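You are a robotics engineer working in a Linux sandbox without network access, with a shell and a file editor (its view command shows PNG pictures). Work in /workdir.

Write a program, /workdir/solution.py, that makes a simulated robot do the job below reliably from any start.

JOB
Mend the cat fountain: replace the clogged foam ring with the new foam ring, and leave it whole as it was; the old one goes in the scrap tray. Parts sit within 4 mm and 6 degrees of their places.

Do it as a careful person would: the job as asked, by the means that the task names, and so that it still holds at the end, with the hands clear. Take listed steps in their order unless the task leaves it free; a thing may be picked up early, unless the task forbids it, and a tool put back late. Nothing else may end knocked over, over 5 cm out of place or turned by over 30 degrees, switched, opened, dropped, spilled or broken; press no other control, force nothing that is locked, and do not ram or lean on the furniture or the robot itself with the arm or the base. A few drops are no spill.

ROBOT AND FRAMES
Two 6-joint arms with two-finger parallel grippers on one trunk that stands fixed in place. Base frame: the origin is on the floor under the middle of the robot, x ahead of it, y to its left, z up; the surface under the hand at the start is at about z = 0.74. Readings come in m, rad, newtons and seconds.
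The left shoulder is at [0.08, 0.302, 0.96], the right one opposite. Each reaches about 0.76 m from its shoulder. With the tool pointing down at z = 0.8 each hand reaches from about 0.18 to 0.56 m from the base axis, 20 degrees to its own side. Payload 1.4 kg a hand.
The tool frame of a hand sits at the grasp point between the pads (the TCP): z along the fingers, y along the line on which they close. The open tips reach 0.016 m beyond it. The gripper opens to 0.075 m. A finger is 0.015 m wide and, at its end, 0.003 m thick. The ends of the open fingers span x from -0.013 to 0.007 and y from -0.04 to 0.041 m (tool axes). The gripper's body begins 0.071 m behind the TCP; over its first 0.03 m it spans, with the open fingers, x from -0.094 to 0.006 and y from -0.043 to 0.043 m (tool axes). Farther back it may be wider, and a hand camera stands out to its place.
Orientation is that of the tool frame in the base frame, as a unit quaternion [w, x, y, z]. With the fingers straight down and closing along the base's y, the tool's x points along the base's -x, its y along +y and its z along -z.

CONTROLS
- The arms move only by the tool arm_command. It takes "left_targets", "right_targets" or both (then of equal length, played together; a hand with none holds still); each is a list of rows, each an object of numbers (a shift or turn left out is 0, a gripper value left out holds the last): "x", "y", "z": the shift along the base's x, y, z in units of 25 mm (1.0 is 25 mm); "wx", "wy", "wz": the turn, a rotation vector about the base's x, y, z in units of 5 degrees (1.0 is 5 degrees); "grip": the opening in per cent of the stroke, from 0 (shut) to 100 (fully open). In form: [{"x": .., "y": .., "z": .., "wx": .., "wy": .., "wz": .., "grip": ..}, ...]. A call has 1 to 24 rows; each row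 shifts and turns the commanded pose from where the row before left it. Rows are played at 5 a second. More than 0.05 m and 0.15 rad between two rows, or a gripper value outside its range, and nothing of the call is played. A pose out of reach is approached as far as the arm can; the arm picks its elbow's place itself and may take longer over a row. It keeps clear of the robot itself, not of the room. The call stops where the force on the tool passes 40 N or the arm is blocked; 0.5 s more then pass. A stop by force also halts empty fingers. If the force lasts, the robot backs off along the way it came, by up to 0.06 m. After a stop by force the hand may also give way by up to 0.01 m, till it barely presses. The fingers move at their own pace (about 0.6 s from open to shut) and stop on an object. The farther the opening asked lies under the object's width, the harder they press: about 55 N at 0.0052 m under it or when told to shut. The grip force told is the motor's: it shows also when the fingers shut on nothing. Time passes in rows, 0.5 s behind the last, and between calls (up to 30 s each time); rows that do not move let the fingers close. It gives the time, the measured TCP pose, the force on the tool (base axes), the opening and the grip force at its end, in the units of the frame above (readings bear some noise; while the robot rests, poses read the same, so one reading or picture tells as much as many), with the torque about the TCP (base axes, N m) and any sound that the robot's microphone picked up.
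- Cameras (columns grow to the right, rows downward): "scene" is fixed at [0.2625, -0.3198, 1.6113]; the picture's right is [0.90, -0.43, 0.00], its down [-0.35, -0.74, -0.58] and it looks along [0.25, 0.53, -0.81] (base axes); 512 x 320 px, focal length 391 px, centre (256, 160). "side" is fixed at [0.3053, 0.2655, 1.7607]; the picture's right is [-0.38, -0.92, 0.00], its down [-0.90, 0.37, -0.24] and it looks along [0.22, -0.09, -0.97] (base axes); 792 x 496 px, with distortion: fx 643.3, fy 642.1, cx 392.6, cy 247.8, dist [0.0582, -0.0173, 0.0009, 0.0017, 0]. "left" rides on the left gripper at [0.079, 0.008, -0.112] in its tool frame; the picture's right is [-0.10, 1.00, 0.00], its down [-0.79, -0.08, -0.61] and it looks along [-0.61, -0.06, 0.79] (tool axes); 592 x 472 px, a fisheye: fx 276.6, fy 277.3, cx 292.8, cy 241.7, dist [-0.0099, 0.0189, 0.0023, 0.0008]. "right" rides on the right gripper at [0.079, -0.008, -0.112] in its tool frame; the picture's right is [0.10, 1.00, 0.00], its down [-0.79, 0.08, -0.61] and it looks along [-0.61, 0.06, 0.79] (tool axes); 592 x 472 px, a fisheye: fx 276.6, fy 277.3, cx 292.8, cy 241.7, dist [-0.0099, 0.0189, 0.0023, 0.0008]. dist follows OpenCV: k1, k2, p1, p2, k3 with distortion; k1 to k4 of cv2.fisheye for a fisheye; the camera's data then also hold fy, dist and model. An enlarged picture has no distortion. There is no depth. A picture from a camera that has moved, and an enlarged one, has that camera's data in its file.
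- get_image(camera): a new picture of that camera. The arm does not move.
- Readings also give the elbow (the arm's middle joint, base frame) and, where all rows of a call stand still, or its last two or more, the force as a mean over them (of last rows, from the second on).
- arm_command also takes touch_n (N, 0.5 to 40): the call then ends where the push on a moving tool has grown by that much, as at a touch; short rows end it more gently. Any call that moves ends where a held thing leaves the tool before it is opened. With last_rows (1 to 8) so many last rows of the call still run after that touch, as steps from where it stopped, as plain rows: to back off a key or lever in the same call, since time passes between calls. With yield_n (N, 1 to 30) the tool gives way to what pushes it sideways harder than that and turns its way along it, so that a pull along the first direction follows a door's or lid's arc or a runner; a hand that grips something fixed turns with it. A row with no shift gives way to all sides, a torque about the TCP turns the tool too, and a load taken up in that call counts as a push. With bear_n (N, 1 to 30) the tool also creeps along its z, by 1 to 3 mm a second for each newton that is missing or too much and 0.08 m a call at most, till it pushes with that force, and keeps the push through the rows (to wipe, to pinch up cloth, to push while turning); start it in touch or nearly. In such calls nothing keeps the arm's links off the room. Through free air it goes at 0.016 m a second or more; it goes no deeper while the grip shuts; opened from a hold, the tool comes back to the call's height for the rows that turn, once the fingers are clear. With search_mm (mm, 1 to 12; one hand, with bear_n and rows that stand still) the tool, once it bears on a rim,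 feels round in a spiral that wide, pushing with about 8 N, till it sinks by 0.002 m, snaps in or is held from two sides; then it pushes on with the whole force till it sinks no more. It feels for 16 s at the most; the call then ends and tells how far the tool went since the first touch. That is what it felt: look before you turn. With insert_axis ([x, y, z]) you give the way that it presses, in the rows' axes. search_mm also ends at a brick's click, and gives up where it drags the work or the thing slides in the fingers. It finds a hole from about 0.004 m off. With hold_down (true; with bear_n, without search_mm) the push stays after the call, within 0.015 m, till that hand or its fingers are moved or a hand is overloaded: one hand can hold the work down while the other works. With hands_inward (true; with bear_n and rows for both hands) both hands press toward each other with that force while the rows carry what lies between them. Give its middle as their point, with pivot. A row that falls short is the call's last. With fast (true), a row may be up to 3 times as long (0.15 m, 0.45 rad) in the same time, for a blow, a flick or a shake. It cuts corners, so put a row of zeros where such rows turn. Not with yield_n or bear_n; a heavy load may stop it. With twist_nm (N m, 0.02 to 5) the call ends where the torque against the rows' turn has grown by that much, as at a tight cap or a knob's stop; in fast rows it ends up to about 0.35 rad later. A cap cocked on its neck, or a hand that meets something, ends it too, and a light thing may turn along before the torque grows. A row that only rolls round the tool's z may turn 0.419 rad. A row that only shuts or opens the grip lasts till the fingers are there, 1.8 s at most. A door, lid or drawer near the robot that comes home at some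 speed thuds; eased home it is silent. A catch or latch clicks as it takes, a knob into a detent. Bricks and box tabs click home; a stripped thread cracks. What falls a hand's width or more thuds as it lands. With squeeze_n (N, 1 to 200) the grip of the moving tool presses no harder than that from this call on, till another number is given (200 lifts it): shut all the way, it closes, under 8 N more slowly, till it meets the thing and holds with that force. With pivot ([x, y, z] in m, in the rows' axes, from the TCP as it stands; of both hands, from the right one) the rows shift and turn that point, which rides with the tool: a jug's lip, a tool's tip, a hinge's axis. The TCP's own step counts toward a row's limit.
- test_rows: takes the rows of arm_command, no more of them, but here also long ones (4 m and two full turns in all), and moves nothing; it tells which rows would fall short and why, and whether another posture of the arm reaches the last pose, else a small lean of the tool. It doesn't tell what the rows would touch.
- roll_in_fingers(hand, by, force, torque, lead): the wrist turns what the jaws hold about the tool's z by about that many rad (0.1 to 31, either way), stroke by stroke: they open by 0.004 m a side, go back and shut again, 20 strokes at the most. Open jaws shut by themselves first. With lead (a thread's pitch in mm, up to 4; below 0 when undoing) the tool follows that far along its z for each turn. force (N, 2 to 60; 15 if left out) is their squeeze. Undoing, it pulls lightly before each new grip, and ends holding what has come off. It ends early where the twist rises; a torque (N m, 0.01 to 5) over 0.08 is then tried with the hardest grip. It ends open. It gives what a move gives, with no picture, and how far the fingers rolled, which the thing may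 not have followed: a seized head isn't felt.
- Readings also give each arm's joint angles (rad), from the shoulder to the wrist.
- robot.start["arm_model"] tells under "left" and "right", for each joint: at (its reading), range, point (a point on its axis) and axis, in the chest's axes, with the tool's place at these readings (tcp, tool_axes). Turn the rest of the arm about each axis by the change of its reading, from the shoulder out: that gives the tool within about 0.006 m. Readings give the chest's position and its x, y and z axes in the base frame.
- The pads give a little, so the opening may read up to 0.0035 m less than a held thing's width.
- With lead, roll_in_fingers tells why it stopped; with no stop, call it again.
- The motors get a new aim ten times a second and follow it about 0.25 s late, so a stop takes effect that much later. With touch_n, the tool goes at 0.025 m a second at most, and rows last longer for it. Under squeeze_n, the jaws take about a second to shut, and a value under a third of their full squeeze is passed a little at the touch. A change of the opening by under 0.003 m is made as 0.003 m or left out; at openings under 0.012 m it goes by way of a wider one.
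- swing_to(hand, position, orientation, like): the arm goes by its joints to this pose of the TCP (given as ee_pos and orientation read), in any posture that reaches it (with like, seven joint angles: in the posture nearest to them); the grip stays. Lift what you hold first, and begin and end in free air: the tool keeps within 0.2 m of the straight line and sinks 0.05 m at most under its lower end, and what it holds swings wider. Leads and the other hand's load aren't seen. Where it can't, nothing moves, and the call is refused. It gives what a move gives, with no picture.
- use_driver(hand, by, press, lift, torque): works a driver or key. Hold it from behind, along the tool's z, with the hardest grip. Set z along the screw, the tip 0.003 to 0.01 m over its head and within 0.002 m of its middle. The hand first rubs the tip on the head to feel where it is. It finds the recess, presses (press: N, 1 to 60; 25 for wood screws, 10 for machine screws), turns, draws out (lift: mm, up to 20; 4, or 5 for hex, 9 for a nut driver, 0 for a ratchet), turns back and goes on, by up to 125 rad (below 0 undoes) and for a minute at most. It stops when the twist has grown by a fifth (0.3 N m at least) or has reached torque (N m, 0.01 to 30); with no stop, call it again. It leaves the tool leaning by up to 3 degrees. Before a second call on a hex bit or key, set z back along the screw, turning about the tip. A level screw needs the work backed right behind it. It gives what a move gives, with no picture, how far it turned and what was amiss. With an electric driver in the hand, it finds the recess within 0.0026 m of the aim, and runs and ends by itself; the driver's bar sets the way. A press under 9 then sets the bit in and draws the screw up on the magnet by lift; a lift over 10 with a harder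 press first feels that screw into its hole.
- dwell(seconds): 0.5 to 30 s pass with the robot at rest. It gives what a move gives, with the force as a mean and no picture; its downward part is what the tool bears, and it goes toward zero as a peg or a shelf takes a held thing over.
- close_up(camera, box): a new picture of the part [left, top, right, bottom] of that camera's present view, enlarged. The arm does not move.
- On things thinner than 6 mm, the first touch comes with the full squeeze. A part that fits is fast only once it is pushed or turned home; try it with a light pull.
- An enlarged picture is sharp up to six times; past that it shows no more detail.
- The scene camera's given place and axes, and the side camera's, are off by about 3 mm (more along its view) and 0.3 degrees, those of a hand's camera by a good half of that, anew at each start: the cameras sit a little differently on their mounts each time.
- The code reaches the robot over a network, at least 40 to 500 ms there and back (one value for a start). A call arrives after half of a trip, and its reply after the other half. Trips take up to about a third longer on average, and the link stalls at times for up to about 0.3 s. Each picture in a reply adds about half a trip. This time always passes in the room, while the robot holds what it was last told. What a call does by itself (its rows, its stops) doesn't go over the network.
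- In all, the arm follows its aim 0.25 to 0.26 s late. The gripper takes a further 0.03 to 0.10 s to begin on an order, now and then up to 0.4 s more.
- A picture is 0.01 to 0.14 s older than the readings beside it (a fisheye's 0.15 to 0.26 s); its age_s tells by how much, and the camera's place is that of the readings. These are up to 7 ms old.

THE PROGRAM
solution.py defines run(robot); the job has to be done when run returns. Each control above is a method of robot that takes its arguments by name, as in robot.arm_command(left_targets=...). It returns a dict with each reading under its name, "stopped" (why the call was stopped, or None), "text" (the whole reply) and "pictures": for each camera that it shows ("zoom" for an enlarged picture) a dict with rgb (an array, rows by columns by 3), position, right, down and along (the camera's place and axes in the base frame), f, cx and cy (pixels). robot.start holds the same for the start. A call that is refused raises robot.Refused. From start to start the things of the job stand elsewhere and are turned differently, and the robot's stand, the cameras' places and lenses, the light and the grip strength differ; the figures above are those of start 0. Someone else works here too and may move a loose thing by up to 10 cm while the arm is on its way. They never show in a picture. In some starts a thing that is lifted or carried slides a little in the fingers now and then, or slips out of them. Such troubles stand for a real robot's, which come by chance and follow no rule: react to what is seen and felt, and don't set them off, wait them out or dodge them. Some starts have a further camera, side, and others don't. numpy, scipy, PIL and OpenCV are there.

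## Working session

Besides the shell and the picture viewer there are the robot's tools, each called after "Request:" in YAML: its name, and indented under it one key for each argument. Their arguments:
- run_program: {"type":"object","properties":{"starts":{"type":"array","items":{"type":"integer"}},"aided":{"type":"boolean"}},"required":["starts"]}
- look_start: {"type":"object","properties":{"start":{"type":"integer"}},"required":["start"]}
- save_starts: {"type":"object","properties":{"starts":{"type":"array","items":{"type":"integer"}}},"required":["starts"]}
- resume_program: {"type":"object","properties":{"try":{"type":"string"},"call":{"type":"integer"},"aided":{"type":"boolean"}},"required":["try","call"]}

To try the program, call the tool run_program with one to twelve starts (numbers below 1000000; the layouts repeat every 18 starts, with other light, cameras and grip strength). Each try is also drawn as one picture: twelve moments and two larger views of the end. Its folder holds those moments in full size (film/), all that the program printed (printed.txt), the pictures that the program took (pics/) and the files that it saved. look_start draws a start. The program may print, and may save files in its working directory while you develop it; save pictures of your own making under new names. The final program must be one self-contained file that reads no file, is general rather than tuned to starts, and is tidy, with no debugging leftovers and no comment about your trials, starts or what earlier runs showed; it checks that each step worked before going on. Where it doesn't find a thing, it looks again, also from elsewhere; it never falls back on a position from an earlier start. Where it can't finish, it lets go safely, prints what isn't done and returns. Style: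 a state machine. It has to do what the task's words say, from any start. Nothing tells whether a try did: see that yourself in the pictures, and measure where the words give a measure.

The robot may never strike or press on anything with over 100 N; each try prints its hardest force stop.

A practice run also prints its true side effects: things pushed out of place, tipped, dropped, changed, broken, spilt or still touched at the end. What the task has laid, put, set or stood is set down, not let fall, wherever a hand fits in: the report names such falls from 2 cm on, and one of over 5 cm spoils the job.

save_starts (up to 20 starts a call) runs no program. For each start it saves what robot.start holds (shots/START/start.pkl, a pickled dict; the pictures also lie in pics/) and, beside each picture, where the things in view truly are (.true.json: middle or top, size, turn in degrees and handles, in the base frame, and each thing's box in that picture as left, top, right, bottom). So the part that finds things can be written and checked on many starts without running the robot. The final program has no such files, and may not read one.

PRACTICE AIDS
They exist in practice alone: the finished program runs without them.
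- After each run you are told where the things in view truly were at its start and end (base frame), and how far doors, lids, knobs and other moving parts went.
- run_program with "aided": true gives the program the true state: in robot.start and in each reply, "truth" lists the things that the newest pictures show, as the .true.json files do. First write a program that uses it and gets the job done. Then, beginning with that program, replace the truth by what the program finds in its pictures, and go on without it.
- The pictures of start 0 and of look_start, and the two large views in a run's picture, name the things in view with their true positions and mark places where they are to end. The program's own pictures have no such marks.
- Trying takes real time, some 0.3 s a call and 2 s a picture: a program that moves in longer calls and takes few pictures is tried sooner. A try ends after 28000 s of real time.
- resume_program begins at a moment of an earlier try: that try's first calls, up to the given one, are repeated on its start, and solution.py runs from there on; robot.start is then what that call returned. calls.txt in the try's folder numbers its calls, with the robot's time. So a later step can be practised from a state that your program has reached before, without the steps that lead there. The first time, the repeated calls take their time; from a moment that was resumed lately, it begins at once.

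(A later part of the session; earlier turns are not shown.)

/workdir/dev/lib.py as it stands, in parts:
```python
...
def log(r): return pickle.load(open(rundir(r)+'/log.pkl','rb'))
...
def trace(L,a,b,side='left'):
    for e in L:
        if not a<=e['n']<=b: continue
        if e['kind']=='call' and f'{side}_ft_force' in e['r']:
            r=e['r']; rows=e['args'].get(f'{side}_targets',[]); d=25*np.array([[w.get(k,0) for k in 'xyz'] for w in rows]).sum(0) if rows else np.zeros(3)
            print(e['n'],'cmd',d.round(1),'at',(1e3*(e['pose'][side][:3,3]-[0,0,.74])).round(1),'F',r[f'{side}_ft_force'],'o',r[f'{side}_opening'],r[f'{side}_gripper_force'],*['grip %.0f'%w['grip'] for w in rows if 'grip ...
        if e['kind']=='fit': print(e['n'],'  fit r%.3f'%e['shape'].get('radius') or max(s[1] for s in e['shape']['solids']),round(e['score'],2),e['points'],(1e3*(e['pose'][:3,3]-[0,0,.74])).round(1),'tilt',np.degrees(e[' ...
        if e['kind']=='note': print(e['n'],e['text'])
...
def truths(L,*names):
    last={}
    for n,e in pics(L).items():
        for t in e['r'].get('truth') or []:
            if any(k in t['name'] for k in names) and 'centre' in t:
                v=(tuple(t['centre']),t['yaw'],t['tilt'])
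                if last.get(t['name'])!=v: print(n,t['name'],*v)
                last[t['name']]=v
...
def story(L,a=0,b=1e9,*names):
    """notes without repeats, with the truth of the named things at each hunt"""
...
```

Request:
run_program:
  starts: [3,8,9,11,12,13,14,15]
  aided: true

```text
start 3: the program ran to its end; ended at 498 s after 457 calls; force stops 1, the hardest at 40 N; side effects: cf foam old was dropped, not set down; picture: runs/022_start3/film.png
truly, at the start (base frame, m): cat fountain bowl middle [0.432, 0.141, 0.789], turned -41.0 degrees; new foam ring middle [0.553, -0.089, 0.754], turned -134.0 degrees; fountain top middle [0.432, 0.141, 0.812], turned -41.0 degrees; daisy spout middle [0.432, 0.141, 0.839], turned -41.0 degrees; scrap top [0.696, -0.025, 0.744], turned -45.0 degrees
truly, at the end (base frame, m): cat fountain bowl middle [0.431, 0.141, 0.789], turned -41.0 degrees; new foam ring middle [0.432, 0.14, 0.76], turned -120.0 degrees; fountain top middle [0.431, 0.14, 0.812], turned -41.0 degrees; daisy spout middle [0.431, 0.141, 0.839], turned -41.0 degrees; clogged foam ring middle [0.689, -0.026, 0.758], turned -71.0 degrees; scrap top [0.702, -0.022, 0.744], turned -45.0 degrees; rain roof middle [0.074, 0.513, 0.758], turned 45.0 degrees; seed tube middle [0.127, 0.643, 0.79], turned 45.0 degrees
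truly, parts that move: mailer left inner wall turns from 90 (shut) to 0 (open) degrees: 0 at the start, 0 to 0 on the way, 0 at the end; mailer left wall top turns from 90 (shut) to 0 (open) degrees: -0 at the start, -0 to -0 on the way, -0 at the end; mailer left outer wall turns from 90 (shut) to 0 (open) degrees: 0 at the start, 0 to 0 on the way, 0 at the end; mailer left back ear turns from 90 (shut) to 0 (open) degrees: 0 at the start, 0 to 0 on the way, 0 at the end
#398 scrap clogged ring TROUBLE something is in the way of the clogged ring
#405 recover clogged ring TROUBLE something holds the hand down
#409 recover clogged ring TROUBLE something holds the hand down
#428 scrap clogged ring TROUBLE something is in the way of the clogged ring
#434 recover clogged ring TROUBLE something holds the hand down
#439 recover clogged ring TROUBLE something holds the hand down
Given up, because no way was found to move the clogged ring. Not done: scrap the clogged ring.

start 8: the program ran to its end; ended at 488 s after 423 calls; force stops 0; side effects: none; picture: runs/022_start8/film.png
truly, at the start (base frame, m): cat fountain bowl middle [0.489, 0.157, 0.789], turned -108.0 degrees; new foam ring middle [0.504, -0.068, 0.754], turned 58.0 degrees; fountain top middle [0.489, 0.157, 0.812], turned -108.0 degrees; daisy spout middle [0.489, 0.157, 0.839], turned -108.0 degrees; scrap top [0.696, -0.025, 0.744], turned -45.0 degrees; leaflet middle [0.679, 0.348, 0.873], turned -53.0 degrees; rain roof middle [0.074, 0.513, 0.758], turned 45.0 degrees
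truly, at the end (base frame, m): cat fountain bowl middle [0.489, 0.156, 0.789], turned -108.0 degrees; new foam ring middle [0.49, 0.156, 0.76], turned 82.0 degrees; fountain top middle [0.489, 0.156, 0.812], turned -108.0 degrees; daisy spout middle [0.489, 0.156, 0.839], turned -108.0 degrees; clogged foam ring middle [0.692, -0.029, 0.758], turned -144.0 degrees; scrap top [0.697, -0.025, 0.744], turned -45.0 degrees; rain roof middle [0.074, 0.513, 0.758], turned 45.0 degrees; seed tube middle [0.127, 0.643, 0.79], turned 45.0 degrees
truly, parts that move: mailer left inner wall turns from 90 (shut) to 0 (open) degrees: 0 at the start, 0 to 0 on the way, 0 at the end; mailer left wall top turns from 90 (shut) to 0 (open) degrees: -0 at the start, -0 to -0 on the way, -0 at the end; mailer left outer wall turns from 90 (shut) to 0 (open) degrees: 0 at the start, 0 to 0 on the way, 0 at the end; mailer left back ear turns from 90 (shut) to 0 (open) degrees: 0 at the start, 0 to 0 on the way, 0 at the end
The fountain is mended and the clogged ring is in the scrap tray.

start 9: the program ran to its end; ended at 434 s after 435 calls; force stops 1, the hardest at 40 N; side effects: none; picture: runs/022_start9/film.png
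truly, at the start (base frame, m): cat fountain bowl middle [0.553, 0.237, 0.789], turned -32.0 degrees; new foam ring middle [0.388, -0.01, 0.754], turned -23.0 degrees; fountain top middle [0.553, 0.237, 0.812], turned -32.0 degrees; daisy spout middle [0.553, 0.237, 0.839], turned -32.0 degrees; scrap top [0.525, -0.01, 0.744], turned -90.0 degrees; label middle [0.479, -0.2, 0.815], turned -90.0 degrees; scrap tray middle [0.525, -0.01, 0.752], turned -90.0 degrees; label feeder middle [0.516, -0.2, 0.777], turned -90.0 degrees; mailer left inner wall middle [0.44, -0.346, 0.741], turned to 0.0 degrees (shut 90.0, open 0.0); mailer left wall top middle [0.44, -0.385, 0.741], turned to -0.0 degrees (shut 90.0, open 0.0)
truly, at the end (base frame, m): cat fountain bowl middle [0.553, 0.237, 0.789], turned -32.0 degrees; new foam ring middle [0.552, 0.238, 0.76], turned 9.0 degrees; fountain top middle [0.553, 0.236, 0.812], turned -32.0 degrees; daisy spout middle [0.553, 0.237, 0.839], turned -33.0 degrees; clogged foam ring middle [0.533, -0.014, 0.758], turned -57.0 degrees; scrap top [0.526, -0.011, 0.744], turned -90.0 degrees; mailer left front ear middle [0.343, -0.437, 0.741], turned to -0.0 degrees (shut 90.0, open 0.0); mailer left inner wall middle [0.44, -0.346, 0.741], turned to 0.0 degrees (shut 90.0, open 0.0); mailer left wall top middle [0.44, -0.385, 0.741], turned to -0.0 degrees (shut 90.0, open 0.0); mailer left outer wall middle [0.44, -0.425, 0.741], turned to 0.0 degrees (shut 90.0, open 0.0); label middle [0.479, -0.2, 0.815], turned -90.0 degrees; mailer front wall middle [0.342, -0.56, 0.741], turned to 0.0 degrees (shut 90.0, open 0.0); mailer middle [0.44, -0.56, 0.741], turned -90.0 degrees; label feeder middle [0.516, -0.2, 0.777],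 turned -90.0 degrees; mailer left back ear middle [0.537, -0.437, 0.741], turned to 0.0 degrees (shut 90.0, open 0.0); mailer right front ear middle [0.343, -0.683, 0.741], turned to -0.0 degrees (shut 90.0, open 0.0)
truly, parts that move: mailer left inner wall turns from 90 (shut) to 0 (open) degrees: 0 at the start, 0 to 0 on the way, 0 at the end; mailer left wall top turns from 90 (shut) to 0 (open) degrees: -0 at the start, -0 to -0 on the way, -0 at the end; mailer left front ear turns from 90 (shut) to 0 (open) degrees: -0 at the start, -0 to -0 on the way, -0 at the end; mailer left outer wall turns from 90 (shut) to 0 (open) degrees: 0 at the start, 0 to 0 on the way, 0 at the end; mailer front wall turns from 90 (shut) to 0 (open) degrees: 0 at the start, 0 to 0 on the way, 0 at the end; mailer left back ear turns from 90 (shut) to 0 (open) degrees: 0 at the start, 0 to 0 on the way, 0 at the end; mailer right front ear turns from 90 (shut) to 0 (open) degrees: -0 at the start, -0 to -0 on the way, -0 at the end
The fountain is mended and the clogged ring is in the scrap tray.

start 11: the program ran to its end; ended at 525 s after 453 calls; force stops 0; side effects: none; picture: runs/022_start11/film.png
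truly, at the start (base frame, m): cat fountain bowl middle [0.536, 0.091, 0.789], turned -91.0 degrees; new foam ring middle [0.374, -0.009, 0.754], turned -155.0 degrees; fountain top middle [0.536, 0.091, 0.812], turned -91.0 degrees; daisy spout middle [0.536, 0.091, 0.839], turned -91.0 degrees; scrap top [0.575, -0.11, 0.744], turned -90.0 degrees; label middle [0.529, -0.3, 0.815], turned -90.0 degrees; scrap tray middle [0.575, -0.11, 0.752], turned -90.0 degrees; label feeder middle [0.566, -0.3, 0.777], turned -90.0 degrees
truly, at the end (base frame, m): cat fountain bowl middle [0.534, 0.091, 0.789], turned -91.0 degrees; carbon filter middle [0.534, 0.09, 0.787], turned -91.0 degrees; fountain top middle [0.534, 0.091, 0.812], turned -90.0 degrees; daisy spout middle [0.534, 0.091, 0.839], turned -90.0 degrees; clogged foam ring middle [0.583, -0.118, 0.758], turned -107.0 degrees; scrap top [0.576, -0.111, 0.744], turned -90.0 degrees; mailer left front ear middle [0.393, -0.537, 0.741], turned to -0.0 degrees (shut 90.0, open 0.0); label middle [0.529, -0.3, 0.815], turned -90.0 degrees; mailer left inner wall middle [0.49, -0.446, 0.741], turned to 0.0 degrees (shut 90.0, open 0.0); mailer left wall top middle [0.49, -0.485, 0.741], turned to -0.0 degrees (shut 90.0, open 0.0); mailer left outer wall middle [0.49, -0.525, 0.741], turned to 0.0 degrees (shut 90.0, open 0.0); label feeder middle [0.566, -0.3, 0.777], turned -90.0 degrees; mailer front wall middle [0.392, -0.66, 0.741], turned to 0.0 degrees (shut 90.0, open 0.0)
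truly, parts that move: mailer left front ear turns from 90 (shut) to 0 (open) degrees: -0 at the start, -0 to -0 on the way, -0 at the end; mailer left inner wall turns from 90 (shut) to 0 (open) degrees: 0 at the start, 0 to 0 on the way, 0 at the end; mailer left wall top turns from 90 (shut) to 0 (open) degrees: -0 at the start, -0 to -0 on the way, -0 at the end; mailer left outer wall turns from 90 (shut) to 0 (open) degrees: 0 at the start, 0 to 0 on the way, 0 at the end; mailer front wall turns from 90 (shut) to 0 (open) degrees: 0 at the start, 0 to 0 on the way, 0 at the end; mailer left back ear turns from 90 (shut) to 0 (open) degrees: 0 at the start, 0 to 0 on the way, 0 at the end
#312 fit top TROUBLE  4 (left hand): the held thing left the tool; the commanded 
#312 recover top TROUBLE the top is not found
The fountain is mended and the clogged ring is in the scrap tray.

start 12: the program ran to its end; ended at 234 s after 200 calls; force stops 15, the hardest at 40 N; side effects: none; picture: runs/022_start12/film.png
truly, at the start (base frame, m): cat fountain bowl middle [0.469, 0.206, 0.789], turned -107.0 degrees; new foam ring middle [0.399, -0.014, 0.754], turned -69.0 degrees; fountain top middle [0.469, 0.206, 0.812], turned -107.0 degrees; daisy spout middle [0.469, 0.206, 0.839], turned -107.0 degrees; scrap top [0.696, -0.025, 0.744], turned -45.0 degrees; rain roof middle [0.074, 0.513, 0.758], turned 45.0 degrees
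truly, at the end (base frame, m): cat fountain bowl middle [0.468, 0.206, 0.789], turned -107.0 degrees; new foam ring middle [0.399, -0.014, 0.754], turned -69.0 degrees; carbon filter middle [0.489, 0.392, 0.751], turned -100.0 degrees; fountain top middle [0.41, 0.559, 0.75], turned -75.0 degrees; daisy spout middle [0.494, 0.056, 0.756], turned -145.0 degrees; clogged foam ring middle [0.651, -0.007, 0.769], turned -132.0 degrees; scrap top [0.682, -0.016, 0.744], turned -48.0 degrees; scrap tray middle [0.682, -0.016, 0.752], turned -48.0 degrees; leaflet middle [0.785, 0.288, 0.873], turned -52.0 degrees; label middle [0.798, -0.192, 0.815], turned -45.0 degrees; label feeder middle [0.824, -0.166, 0.777], turned -45.0 degrees
truly, parts that move: mailer left inner wall turns from 90 (shut) to 0 (open) degrees: 0 at the start, 0 to 0 on the way, 0 at the end; mailer left wall top turns from 90 (shut) to 0 (open) degrees: -0 at the start, -0 to -0 on the way, -0 at the end
#173 scrap clogged ring TROUBLE  1 (left hand): the force on the tool passed its limit at 40
#175 recover clogged ring TROUBLE  1 (left hand): the force on the tool passed its limit at 40
#175 recover clogged ring TROUBLE the clogged ring is not found
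#178 recover clogged ring TROUBLE  1 (left hand): the force on the tool passed its limit at 40
#180 recover new ring TROUBLE  1 (left hand): the force on the tool passed its limit at 40
#181 recover new ring TROUBLE  1 (left hand): the force on the tool passed its limit at 40
The hand could not be cleared: stopped in row 1 (left hand): the force on the tool passed its limit at 40 N (the readings are from after the stop); the commanded pose is now the measured one
Given up, because stopped in row 1 (left hand): the force on the tool passed its limit at 40 N (the readings are from after the stop); the commanded pose is now the measured one. Not done: fit the new ring, fit the filter, fit the top, fit the daisy, press the daisy home, scrap the clogged ring.

start 13: the program ran to its end; ended at 380 s after 334 calls; force stops 0; side effects: cf lid is still touched; picture: runs/022_start13/film.png
truly, at the start (base frame, m): cat fountain bowl middle [0.432, 0.09, 0.789], turned -92.0 degrees; new foam ring middle [0.543, -0.111, 0.754], turned -109.0 degrees; fountain top middle [0.432, 0.09, 0.812], turned -92.0 degrees; daisy spout middle [0.432, 0.09, 0.839], turned -92.0 degrees; scrap top [0.696, -0.025, 0.744], turned -45.0 degrees; leaflet middle [0.621, 0.356, 0.873], turned -59.0 degrees
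truly, at the end (base frame, m): cat fountain bowl middle [0.432, 0.09, 0.789], turned -92.0 degrees; new foam ring middle [0.543, -0.111, 0.754], turned -109.0 degrees; carbon filter middle [0.432, 0.09, 0.787], turned -92.0 degrees; fountain top middle [0.298, 0.236, 0.796], turned -84.0 degrees; daisy spout middle [0.417, -0.057, 0.756], turned 156.0 degrees; scrap top [0.696, -0.025, 0.744], turned -45.0 degrees; leaflet middle [0.621, 0.356, 0.873], turned -59.0 degrees; rain roof middle [0.074, 0.513, 0.758], turned 45.0 degrees; seed tube middle [0.127, 0.643, 0.79], turned 45.0 degrees
#99 park top TROUBLE something is in the way of the top
#115 park top TROUBLE something is in the way of the top
#131 park top TROUBLE something is in the way of the top
#147 park top TROUBLE something is in the way of the top
#163 park top TROUBLE something is in the way of the top
#179 park top TROUBLE something is in the way of the top
The hand could not be cleared: something is in the way of the top
Given up, because something is in the way of the top. Not done: fit the new ring, fit the filter, fit the top, fit the daisy, press the daisy home, scrap the clogged ring.

start 14: the program ran to its end; ended at 442 s after 432 calls; force stops 1, the hardest at 40 N; side effects: none; picture: runs/022_start14/film.png
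truly, at the start (base frame, m): cat fountain bowl middle [0.541, 0.165, 0.789], turned -42.0 degrees; new foam ring middle [0.481, -0.014, 0.754], turned -121.0 degrees; fountain top middle [0.541, 0.165, 0.812], turned -42.0 degrees; daisy spout middle [0.541, 0.165, 0.839], turned -42.0 degrees; scrap top [0.575, -0.16, 0.744], turned -90.0 degrees; scrap tray middle [0.575, -0.16, 0.752], turned -90.0 degrees; label middle [0.529, -0.35, 0.815], turned -90.0 degrees
truly, at the end (base frame, m): cat fountain bowl middle [0.54, 0.164, 0.789], turned -42.0 degrees; new foam ring middle [0.541, 0.164, 0.76], turned -98.0 degrees; carbon filter middle [0.54, 0.163, 0.787], turned -43.0 degrees; fountain top middle [0.541, 0.164, 0.812], turned -42.0 degrees; daisy spout middle [0.54, 0.164, 0.839], turned -42.0 degrees; clogged foam ring middle [0.578, -0.161, 0.758], turned -71.0 degrees; scrap top [0.576, -0.161, 0.744], turned -90.0 degrees; label middle [0.529, -0.35, 0.815], turned -90.0 degrees; mailer left front ear middle [0.393, -0.587, 0.741], turned to -0.0 degrees (shut 90.0, open 0.0); mailer left inner wall middle [0.49, -0.496, 0.741], turned to 0.0 degrees (shut 90.0, open 0.0); mailer left wall top middle [0.49, -0.535, 0.741], turned to -0.0 degrees (shut 90.0, open 0.0); label feeder middle [0.566, -0.35, 0.777], turned -90.0 degrees; mailer left outer wall middle [0.49, -0.575, 0.741], turned to 0.0 degrees (shut 90.0, open 0.0)
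truly, parts that move: mailer left front ear turns from 90 (shut) to 0 (open) degrees: -0 at the start, -0 to -0 on the way, -0 at the end; mailer left inner wall turns from 90 (shut) to 0 (open) degrees: 0 at the start, 0 to 0 on the way, 0 at the end; mailer left wall top turns from 90 (shut) to 0 (open) degrees: -0 at the start, -0 to -0 on the way, -0 at the end; mailer left outer wall turns from 90 (shut) to 0 (open) degrees: 0 at the start, 0 to 0 on the way, 0 at the end; mailer left back ear turns from 90 (shut) to 0 (open) degrees: 0 at the start, 0 to 0 on the way, 0 at the end
#119 take filter TROUBLE  1 (left hand): the held thing left the tool; the commanded 
#119 recover filter TROUBLE the filter is not found
The fountain is mended and the clogged ring is in the scrap tray.

start 15: the program ran to its end; ended at 499 s after 393 calls; force stops 1, the hardest at 40 N; side effects: none; picture: runs/022_start15/film.png
truly, at the start (base frame, m): cat fountain bowl middle [0.547, 0.368, 0.789], turned -140.0 degrees; new foam ring middle [0.486, 0.129, 0.754], turned -52.0 degrees; fountain top middle [0.547, 0.368, 0.812], turned -140.0 degrees; daisy spout middle [0.547, 0.368, 0.839], turned -140.0 degrees; scrap top [0.625, -0.01, 0.744], turned -90.0 degrees; mailer left front ear middle [0.443, -0.437, 0.741], turned to -0.0 degrees (shut 90.0, open 0.0); mailer left inner wall middle [0.54, -0.346, 0.741], turned to 0.0 degrees (shut 90.0, open 0.0); mailer left wall top middle [0.54, -0.385, 0.741], turned to -0.0 degrees (shut 90.0, open 0.0); label middle [0.579, -0.2, 0.815], turned -90.0 degrees; mailer left outer wall middle [0.54, -0.425, 0.741], turned to 0.0 degrees (shut 90.0, open 0.0); label feeder middle [0.616, -0.2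, 0.777], turned -90.0 degrees; mailer front wall middle [0.442, -0.56, 0.741], turned to 0.0 degrees (shut 90.0, open 0.0); mailer left back ear middle [0.637, -0.437, 0.741], turned to 0.0 degrees (shut 90.0, open 0.0); mailer middle [0.54, -0.56, 0.741], turned -90.0 degrees; mailer back wall middle [0.638, -0.56, 0.741], turned to -0.0 degrees (shut 90.0, open 0.0); mailer left lid wing middle [0.735, -0.446, 0.741], turned to 0.0 degrees (shut 90.0, open 0.0)
truly, at the end (base frame, m): cat fountain bowl middle [0.546, 0.368, 0.789], turned -140.0 degrees; new foam ring middle [0.547, 0.368, 0.76], turned -7.0 degrees; fountain top middle [0.546, 0.367, 0.812], turned -139.0 degrees; daisy spout middle [0.546, 0.368, 0.839], turned -139.0 degrees; clogged foam ring middle [0.633, -0.018, 0.758], turned -172.0 degrees; scrap top [0.626, -0.01, 0.744], turned -90.0 degrees; mailer left front ear middle [0.443, -0.437, 0.741], turned to -0.0 degrees (shut 90.0, open 0.0); mailer front wall middle [0.442, -0.56, 0.741], turned to 0.0 degrees (shut 90.0, open 0.0); mailer left inner wall middle [0.54, -0.346, 0.741], turned to 0.0 degrees (shut 90.0, open 0.0); mailer left wall top middle [0.54, -0.385, 0.741], turned to -0.0 degrees (shut 90.0, open 0.0); mailer left outer wall middle [0.54, -0.425, 0.741], turned to 0.0 degrees (shut 90.0, open 0.0); label middle [0.579, -0.2, 0.815], turned -90.0 degrees
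truly, parts that move: mailer left front ear turns from 90 (shut) to 0 (open) degrees: -0 at the start, -0 to -0 on the way, -0 at the end; mailer left inner wall turns from 90 (shut) to 0 (open) degrees: 0 at the start, 0 to 0 on the way, 0 at the end; mailer left wall top turns from 90 (shut) to 0 (open) degrees: -0 at the start, -0 to -0 on the way, -0 at the end; mailer left outer wall turns from 90 (shut) to 0 (open) degrees: 0 at the start, 0 to 0 on the way, 0 at the end; mailer front wall turns from 90 (shut) to 0 (open) degrees: 0 at the start, 0 to 0 on the way, 0 at the end; mailer left back ear turns from 90 (shut) to 0 (open) degrees: 0 at the start, 0 to 0 on the way, 0 at the end; mailer back wall turns from 90 (shut) to 0 (open) degrees: -0 at the start, -0 to -0 on the way, -0 at the end; mailer left lid wing turns from 90 (shut) to 0 (open) degrees: 0 at the start, 0 to 0 on the way, 0 at the end
The fountain is mended and the clogged ring is in the scrap tray.
```

```bash
cd /workdir
cat > /tmp/p.py <<'E'
exec(open('/workdir/dev/lib.py').read())
L=log('22:12'); trace(L,163,178); truths([e for e in L if 160<e['n']<200],'clogged','tray')
print(); L=log('22:13'); story(L,60,100,'top'); trace(L,84,101)
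print(); L=log('22:3'); story(L,300,400,'daisy'); trace(L,381,410,'right')
E
python3 /tmp/p.py | cut -c1-190
```

```text
163 cmd [-0.  -0.3 10. ] at [442.4 210.3 143.9] F [0.2, -0.7, -1.9] o 0.0576 7.3 
164   fit r0.029 0.68 610 [454.1 207.8 118.1] tilt [-0.1  0.6] moved [ 0.4  0.3 -0.6]
164 take clogged ring #138-164 t194 cpu1.4 left l49 [ 0.6675 -0.0148]
164 STATE scrap clogged ring
165 cmd [ 210.8 -228.1  -56.1] at [656.4  -6.1  85.2] F [-6.6, 3.8, 0.7] o 0.0576 7.8 
166   fit r0.081 0.62 200 [689.4 -28.3   8.1] tilt [-0.4  0.3] moved [ 9.  -6.1  5. ]
167   fit r0.029 0.7 588 [666.5 -10.3  57.6] tilt [ 0.3 -0.5] moved [ 0.3 -0.3  1.5]
168 cmd [  8.7  -9.7 -28.5] at [673.  -17.3  67.1] F [-3.3, 3.0, 1.0] o 0.0576 7.6 
169 cmd [ -8.2   2.6 -15.1] at [658.  -10.4  32.2] F [3.9, -1.8, -0.2] o 0.0576 7.9 
170 cmd [ 5.6 -4.  21.3] at [662.4 -15.8  54.2] F [-7.2, 4.2, 1.2] o 0.0576 7.7 
171 cmd [ 1.8  1.3 -1.3] at [669.7 -19.3  73.2] F [-2.8, 1.8, 0.4] o 0.0576 7.9 
172 cmd [-5.   4.6 -6.7] at [660.8 -13.7  60.2] F [-6.7, 4.9, -0.8] o 0.0576 7.5 
173 cmd [ 3.4 -0.9 -5.7] at [654.8  -8.8  26.8] F [-8.2, 4.0, 0.2] o 0.0557 1.8 stopped in row 1 (left hand): the force on the tool passed its limit at 40 N (the readings are from after the 
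173   #173 stopped in row 1 (left hand): the force on the tool passed its limit at 40 N (the readings are from after the stop); the commanded pose is now the measured one
173 #173 scrap clogged ring TROUBLE  1 (left hand): the force on the tool passed its limit at 40
173 scrap clogged ring #164-173 t205 cpu0.6 
173 STATE recover clogged ring
174 cmd [-0.2  0.1 20. ] at [656.  -11.1  51.9] F [-5.9, 3.6, 0.3] o 0.0454 5.7 
175 cmd [-1.3  2.3 19.8] at [639.9  -1.9  36.2] F [5.8, -4.1, -2.7] o 0.0421 5.8 stopped in row 1 (left hand): the force on the tool passed its limit at 40 N (the readings are from after the
175   #175 stopped in row 1 (left hand): the force on the tool passed its limit at 40 N (the readings are from after the stop); the commanded pose is now the measured one
175 #175 recover clogged ring TROUBLE  1 (left hand): the force on the tool passed its limit at 40
175 recover clogged ring #173-175 t208 cpu0.0 
175 STATE recover clogged ring
175 #175 recover clogged ring TROUBLE the clogged ring is not found
175 recover clogged ring #175-175 t208 cpu0.0 
175 STATE recover clogged ring
176 cmd [0 0 0] at [640.5  -2.4  38.9] F [3.9, -1.3, -0.8] o 0.075 0.0 grip 100 
177 cmd [-0.1  0.1 20. ] at [636.7  -0.   58.9] F [-23.0, 13.8, -1.7] o 0.075 0.1 
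178 cmd [ 3.5 -2.3 20.5] at [624.    7.2  31.9] F [-0.7, -0.5, -0.7] o 0.075 0.1 stopped in row 1 (left hand): the force on the tool passed its limit at 40 N (the readings are from after the
178   #178 stopped in row 1 (left hand): the force on the tool passed its limit at 40 N (the readings are from after the stop); the commanded pose is now the measured one
178 #178 recover clogged ring TROUBLE  1 (left hand): the force on the tool passed its limit at 40
178 recover clogged ring #175-178 t211 cpu0.0 
178 STATE recover new ring
164 clogged foam ring (0.469, 0.206, 0.868) -107.0 0
164 scrap tray (0.696, -0.025, 0.752) -45.0 0
166 clogged foam ring (0.677, -0.01, 0.808) -121.0 1
167 clogged foam ring (0.678, -0.011, 0.811) -121.0 1

take top #70-88 t126 cpu1.3 left l20 [0.265 0.24 ] 
#99 park top TROUBLE something is in the way of the top 
84 cmd [ 1.1  0.3 10.1] at [413.2  95.6 113. ] F [2.9, -1.0, -2.1] o 0.031 51.2 
85 cmd [ 0.8 -0.4  9.9] at [412.6  95.5 122.8] F [0.7, -0.2, -3.6] o 0.031 51.2 
86 cmd [ 1.5 -0.3 10. ] at [411.   96.9 130.6] F [-1.2, 0.2, -3.4] o 0.031 51.0 
87 cmd [ 3.  -1.7 10.3] at [415.6  95.4 141.1] F [-0.8, -0.3, -3.5] o 0.031 51.1 
88   fit r0.086 0.68 540 [420.   93.1 119. ] tilt [ 0.5 -0.1] moved [-0.5 -0.9  0.4]
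88 take top #70-88 t126 cpu1.3 left l20 [0.265 0.24 ]
88 STATE park top
89 cmd [-154.1  150.5  -76.4] at [265.  241.3  79.2] F [0.1, 0.8, 1.1] o 0.031 51.3 
90   fit r0.086 0.69 544 [270.7 239.5  57. ] tilt [-1.7  0.4] moved [ 0.2  0.1 -0.4]
91 cmd [ -5.1   0.3 -33.9] at [262.2 240.9  59.9] F [1.1, 0.0, -1.6] o 0.031 50.5 
92 cmd [ -2.2   0.8 -14.5] at [262.2 241.   59.9] F [0.6, 1.5, 0.0] o 0.031 50.5 
93 cmd [ -2.2   0.6 -14.5] at [262.1 241.   59.8] F [0.5, 0.9, 0.3] o 0.031 51.3 
94 cmd [ -2.1   0.6 -14.4] at [262.1 241.   59.8] F [0.1, 0.8, -0.6] o 0.031 51.2 
95 cmd [-2.1  0.6 -6.2] at [262.  241.   59.8] F [0.8, -0.2, -0.7] o 0.031 50.9 
96 cmd [-2.   0.6 -6.2] at [262.  241.   59.7] F [0.6, -0.4, 0.5] o 0.031 50.8 
97 cmd [-2.   0.6 -6.2] at [261.9 241.   59.7] F [0.2, 0.3, 0.2] o 0.031 50.8 
98 cmd [-1.9  0.6 -6.2] at [261.9 241.   59.7] F [1.0, 0.8, -0.9] o 0.031 51.6 
99 cmd [ 7.8 -2.5 23.9] at [264.3 239.3  77.7] F [3.2, -1.0, -2.1] o 0.031 51.4 
99 #99 park top TROUBLE something is in the way of the top
99 park top #88-99 t140 cpu0.4 
99 STATE recover top
100 cmd [ 0.2 -0.1 19.9] at [265.4 239.6  96.9] F [-0.9, 0.4, -2.9] o 0.031 50.7 
101 cmd [-0.9 -0.3 19.9] at [263.5 240.5 116.6] F [-0.8, -0.6, -3.7] o 0.031 50.8 

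take daisy #300-315 t348 cpu1.2 left l20 [0.4323 0.136 ] 
  #366 stopped in row 2 (left hand): the force on the tool passed its limit at 40 N (the readings are from after the stop); the co 
press clogged ring #340-370 t405 cpu0.9  
take clogged ring #370-387 t426 cpu1.6 right l49 [ 0.6898 -0.0248] 
#398 scrap clogged ring TROUBLE something is in the way of the clogged ring 
scrap clogged ring #387-398 t438 cpu0.5  
381 cmd [-3.1 -1.7 -2.9] at [447.7 -47.5  25.8] F [-0.4, -0.3, 0.1] o 0.0751 0.1 
382 cmd [0 0 0] at [447.3 -47.8  25.3] F [-1.2, 0.1, 1.4] o 0.0563 1.1 grip 75 
383 cmd [ 0.   0.  10.1] at [444.4 -50.1  25.8] F [1.4, 0.4, 0.3] o 0.0563 1.2 
384 cmd [ 3.   2.4 10. ] at [446.7 -48.4  36. ] F [2.2, 1.7, -3.4] o 0.0563 0.8 
385 cmd [ 0.7  0.7 10.1] at [445.5 -48.3  44.5] F [-0.5, 0.5, -1.4] o 0.0563 1.1 
386 cmd [1.9 0.6 7.9] at [446.7 -48.1  51.8] F [-0.3, -0.3, -2.4] o 0.0563 0.7 
387   fit r0.029 0.54 588 [455.6 -43.   27.5] tilt [-0.9 -0.6] moved [0.3 0.6 0.2]
387 take clogged ring #370-387 t426 cpu1.6 right l49 [ 0.6898 -0.0248]
387 STATE scrap clogged ring
388 cmd [231.2  18.3  26.2] at [683.  -23.3  89. ] F [1.0, -0.1, 0.1] o 0.0563 1.0 
389   fit r0.081 0.66 238 [700.9 -29.2  -9.9] tilt [0.8 1.9] moved [  8.2  -9.3 -10.2]
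390   fit r0.029 0.53 583 [694.2 -14.6  77.7] tilt [-2.  -0.9] moved [0.9 1.9 2.6]
391 cmd [  4.4 -15.6 -52.4] at [693.3 -33.9  59.3] F [-3.0, -1.1, 0.9] o 0.0563 1.0 
392 cmd [ -4.2  -1.8 -12.1] at [691.8 -35.   47.2] F [-3.4, -1.0, 1.9] o 0.0563 1.3 
393 cmd [-2.4 -0.5 -0.1] at [689.3 -36.4  39.8] F [0.2, 0.1, 1.8] o 0.0563 1.5 
394 cmd [0.4 0.9 7.1] at [684.6 -38.2  38.8] F [-2.0, -0.9, 2.0] o 0.0563 2.2 
395 cmd [ 4.9  2.7 -6.3] at [694.5 -33.1  48.3] F [-1.2, -1.9, 1.9] o 0.0563 2.3 
396 cmd [-5.1 -2.4 -5.7] at [686.7 -36.2  32.4] F [0.8, -0.3, 2.2] o 0.0563 0.9 
397 cmd [ 2.6  0.6 -6.2] at [695.7 -34.1  40.6] F [-1.5, 0.2, 3.5] o 0.0563 1.1 
398 cmd [ 6.1  1.4 14.2] at [686.8 -38.1  18.6] F [2.5, 1.5, 0.1] o 0.0565 2.6 
398 #398 scrap clogged ring TROUBLE something is in the way of the clogged ring
398 scrap clogged ring #387-398 t438 cpu0.5 
398 STATE recover clogged ring
399 cmd [ 0.3  0.1 20. ] at [688.8 -37.6  41.7] F [-3.3, -0.4, 0.3] o 0.0563 1.4 
400 cmd [-1.7 -0.3 20.1] at [687.6 -38.6  67. ] F [4.7, 1.4, -2.4] o 0.0563 1.7 
401 cmd [-0.5  0.6 20.1] at [687.6 -38.5  66.7] F [2.7, 1.3, -1.7] o 0.0563 1.4 
402 cmd [-0.8  0.5 20. ] at [683.1 -40.2  69.4] F [-0.2, 0.3, -1.3] o 0.0563 1.4 
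403 cmd [ 4.5  1.3 19.9] at [683.2 -40.5  81.8] F [4.3, 2.5, -1.1] o 0.0563 1.3 
404 cmd [ 4.3  1.7 19.9] at [686.9 -38.9 106.2] F [0.8, 0.4, -0.4] o 0.0563 1.4 
405 cmd [ 0.4  1.1 20.2] at [686.3 -39.1 104.5] F [1.9, -0.2, -0.6] o 0.0563 1.4 
405 #405 recover clogged ring TROUBLE something holds the hand down
405 recover clogged ring #398-405 t444 cpu0.1 
405 STATE recover clogged ring
406 cmd [ 0.2  0.1 20. ] at [681.4 -41.6  98.7] F [-0.6, -0.9, -0.6] o 0.0563 1.9 
407 cmd [ 5.2  2.7 19.7] at [688.8 -38.  137.5] F [-1.5, -0.4, 0.7] o 0.0563 1.2 
408 cmd [-2.  -0.8 14.2] at [688.4 -38.7 141.3] F [-0.6, 0.3, 0.0] o 0.0563 0.9 
409 cmd [-1.7 -0.1 10.3] at [683.9 -39.1 123. ] F [0.8, 0.9, -0.5] o 0.0563 0.6 
409 #409 recover clogged ring TROUBLE something holds the hand down
409 recover clogged ring #405-409 t448 cpu0.1 
409 STATE recover clogged ring
410 cmd [ 0.4  0.2 20. ] at [684.3 -39.6 132.7] F [1.5, 0.4, -1.7] o 0.0563 1.2 
```

```bash
cd /workdir && python3 - <<'E'
import cv2,glob,numpy as np
ims=[]
for s in (12,13,3):
    im=cv2.imread(f'runs/022_start{s}/film.png'); ims.append(im[600:])
cv2.imwrite('pics/a.png',np.vstack(ims))
E
```

```text
(no output)
```

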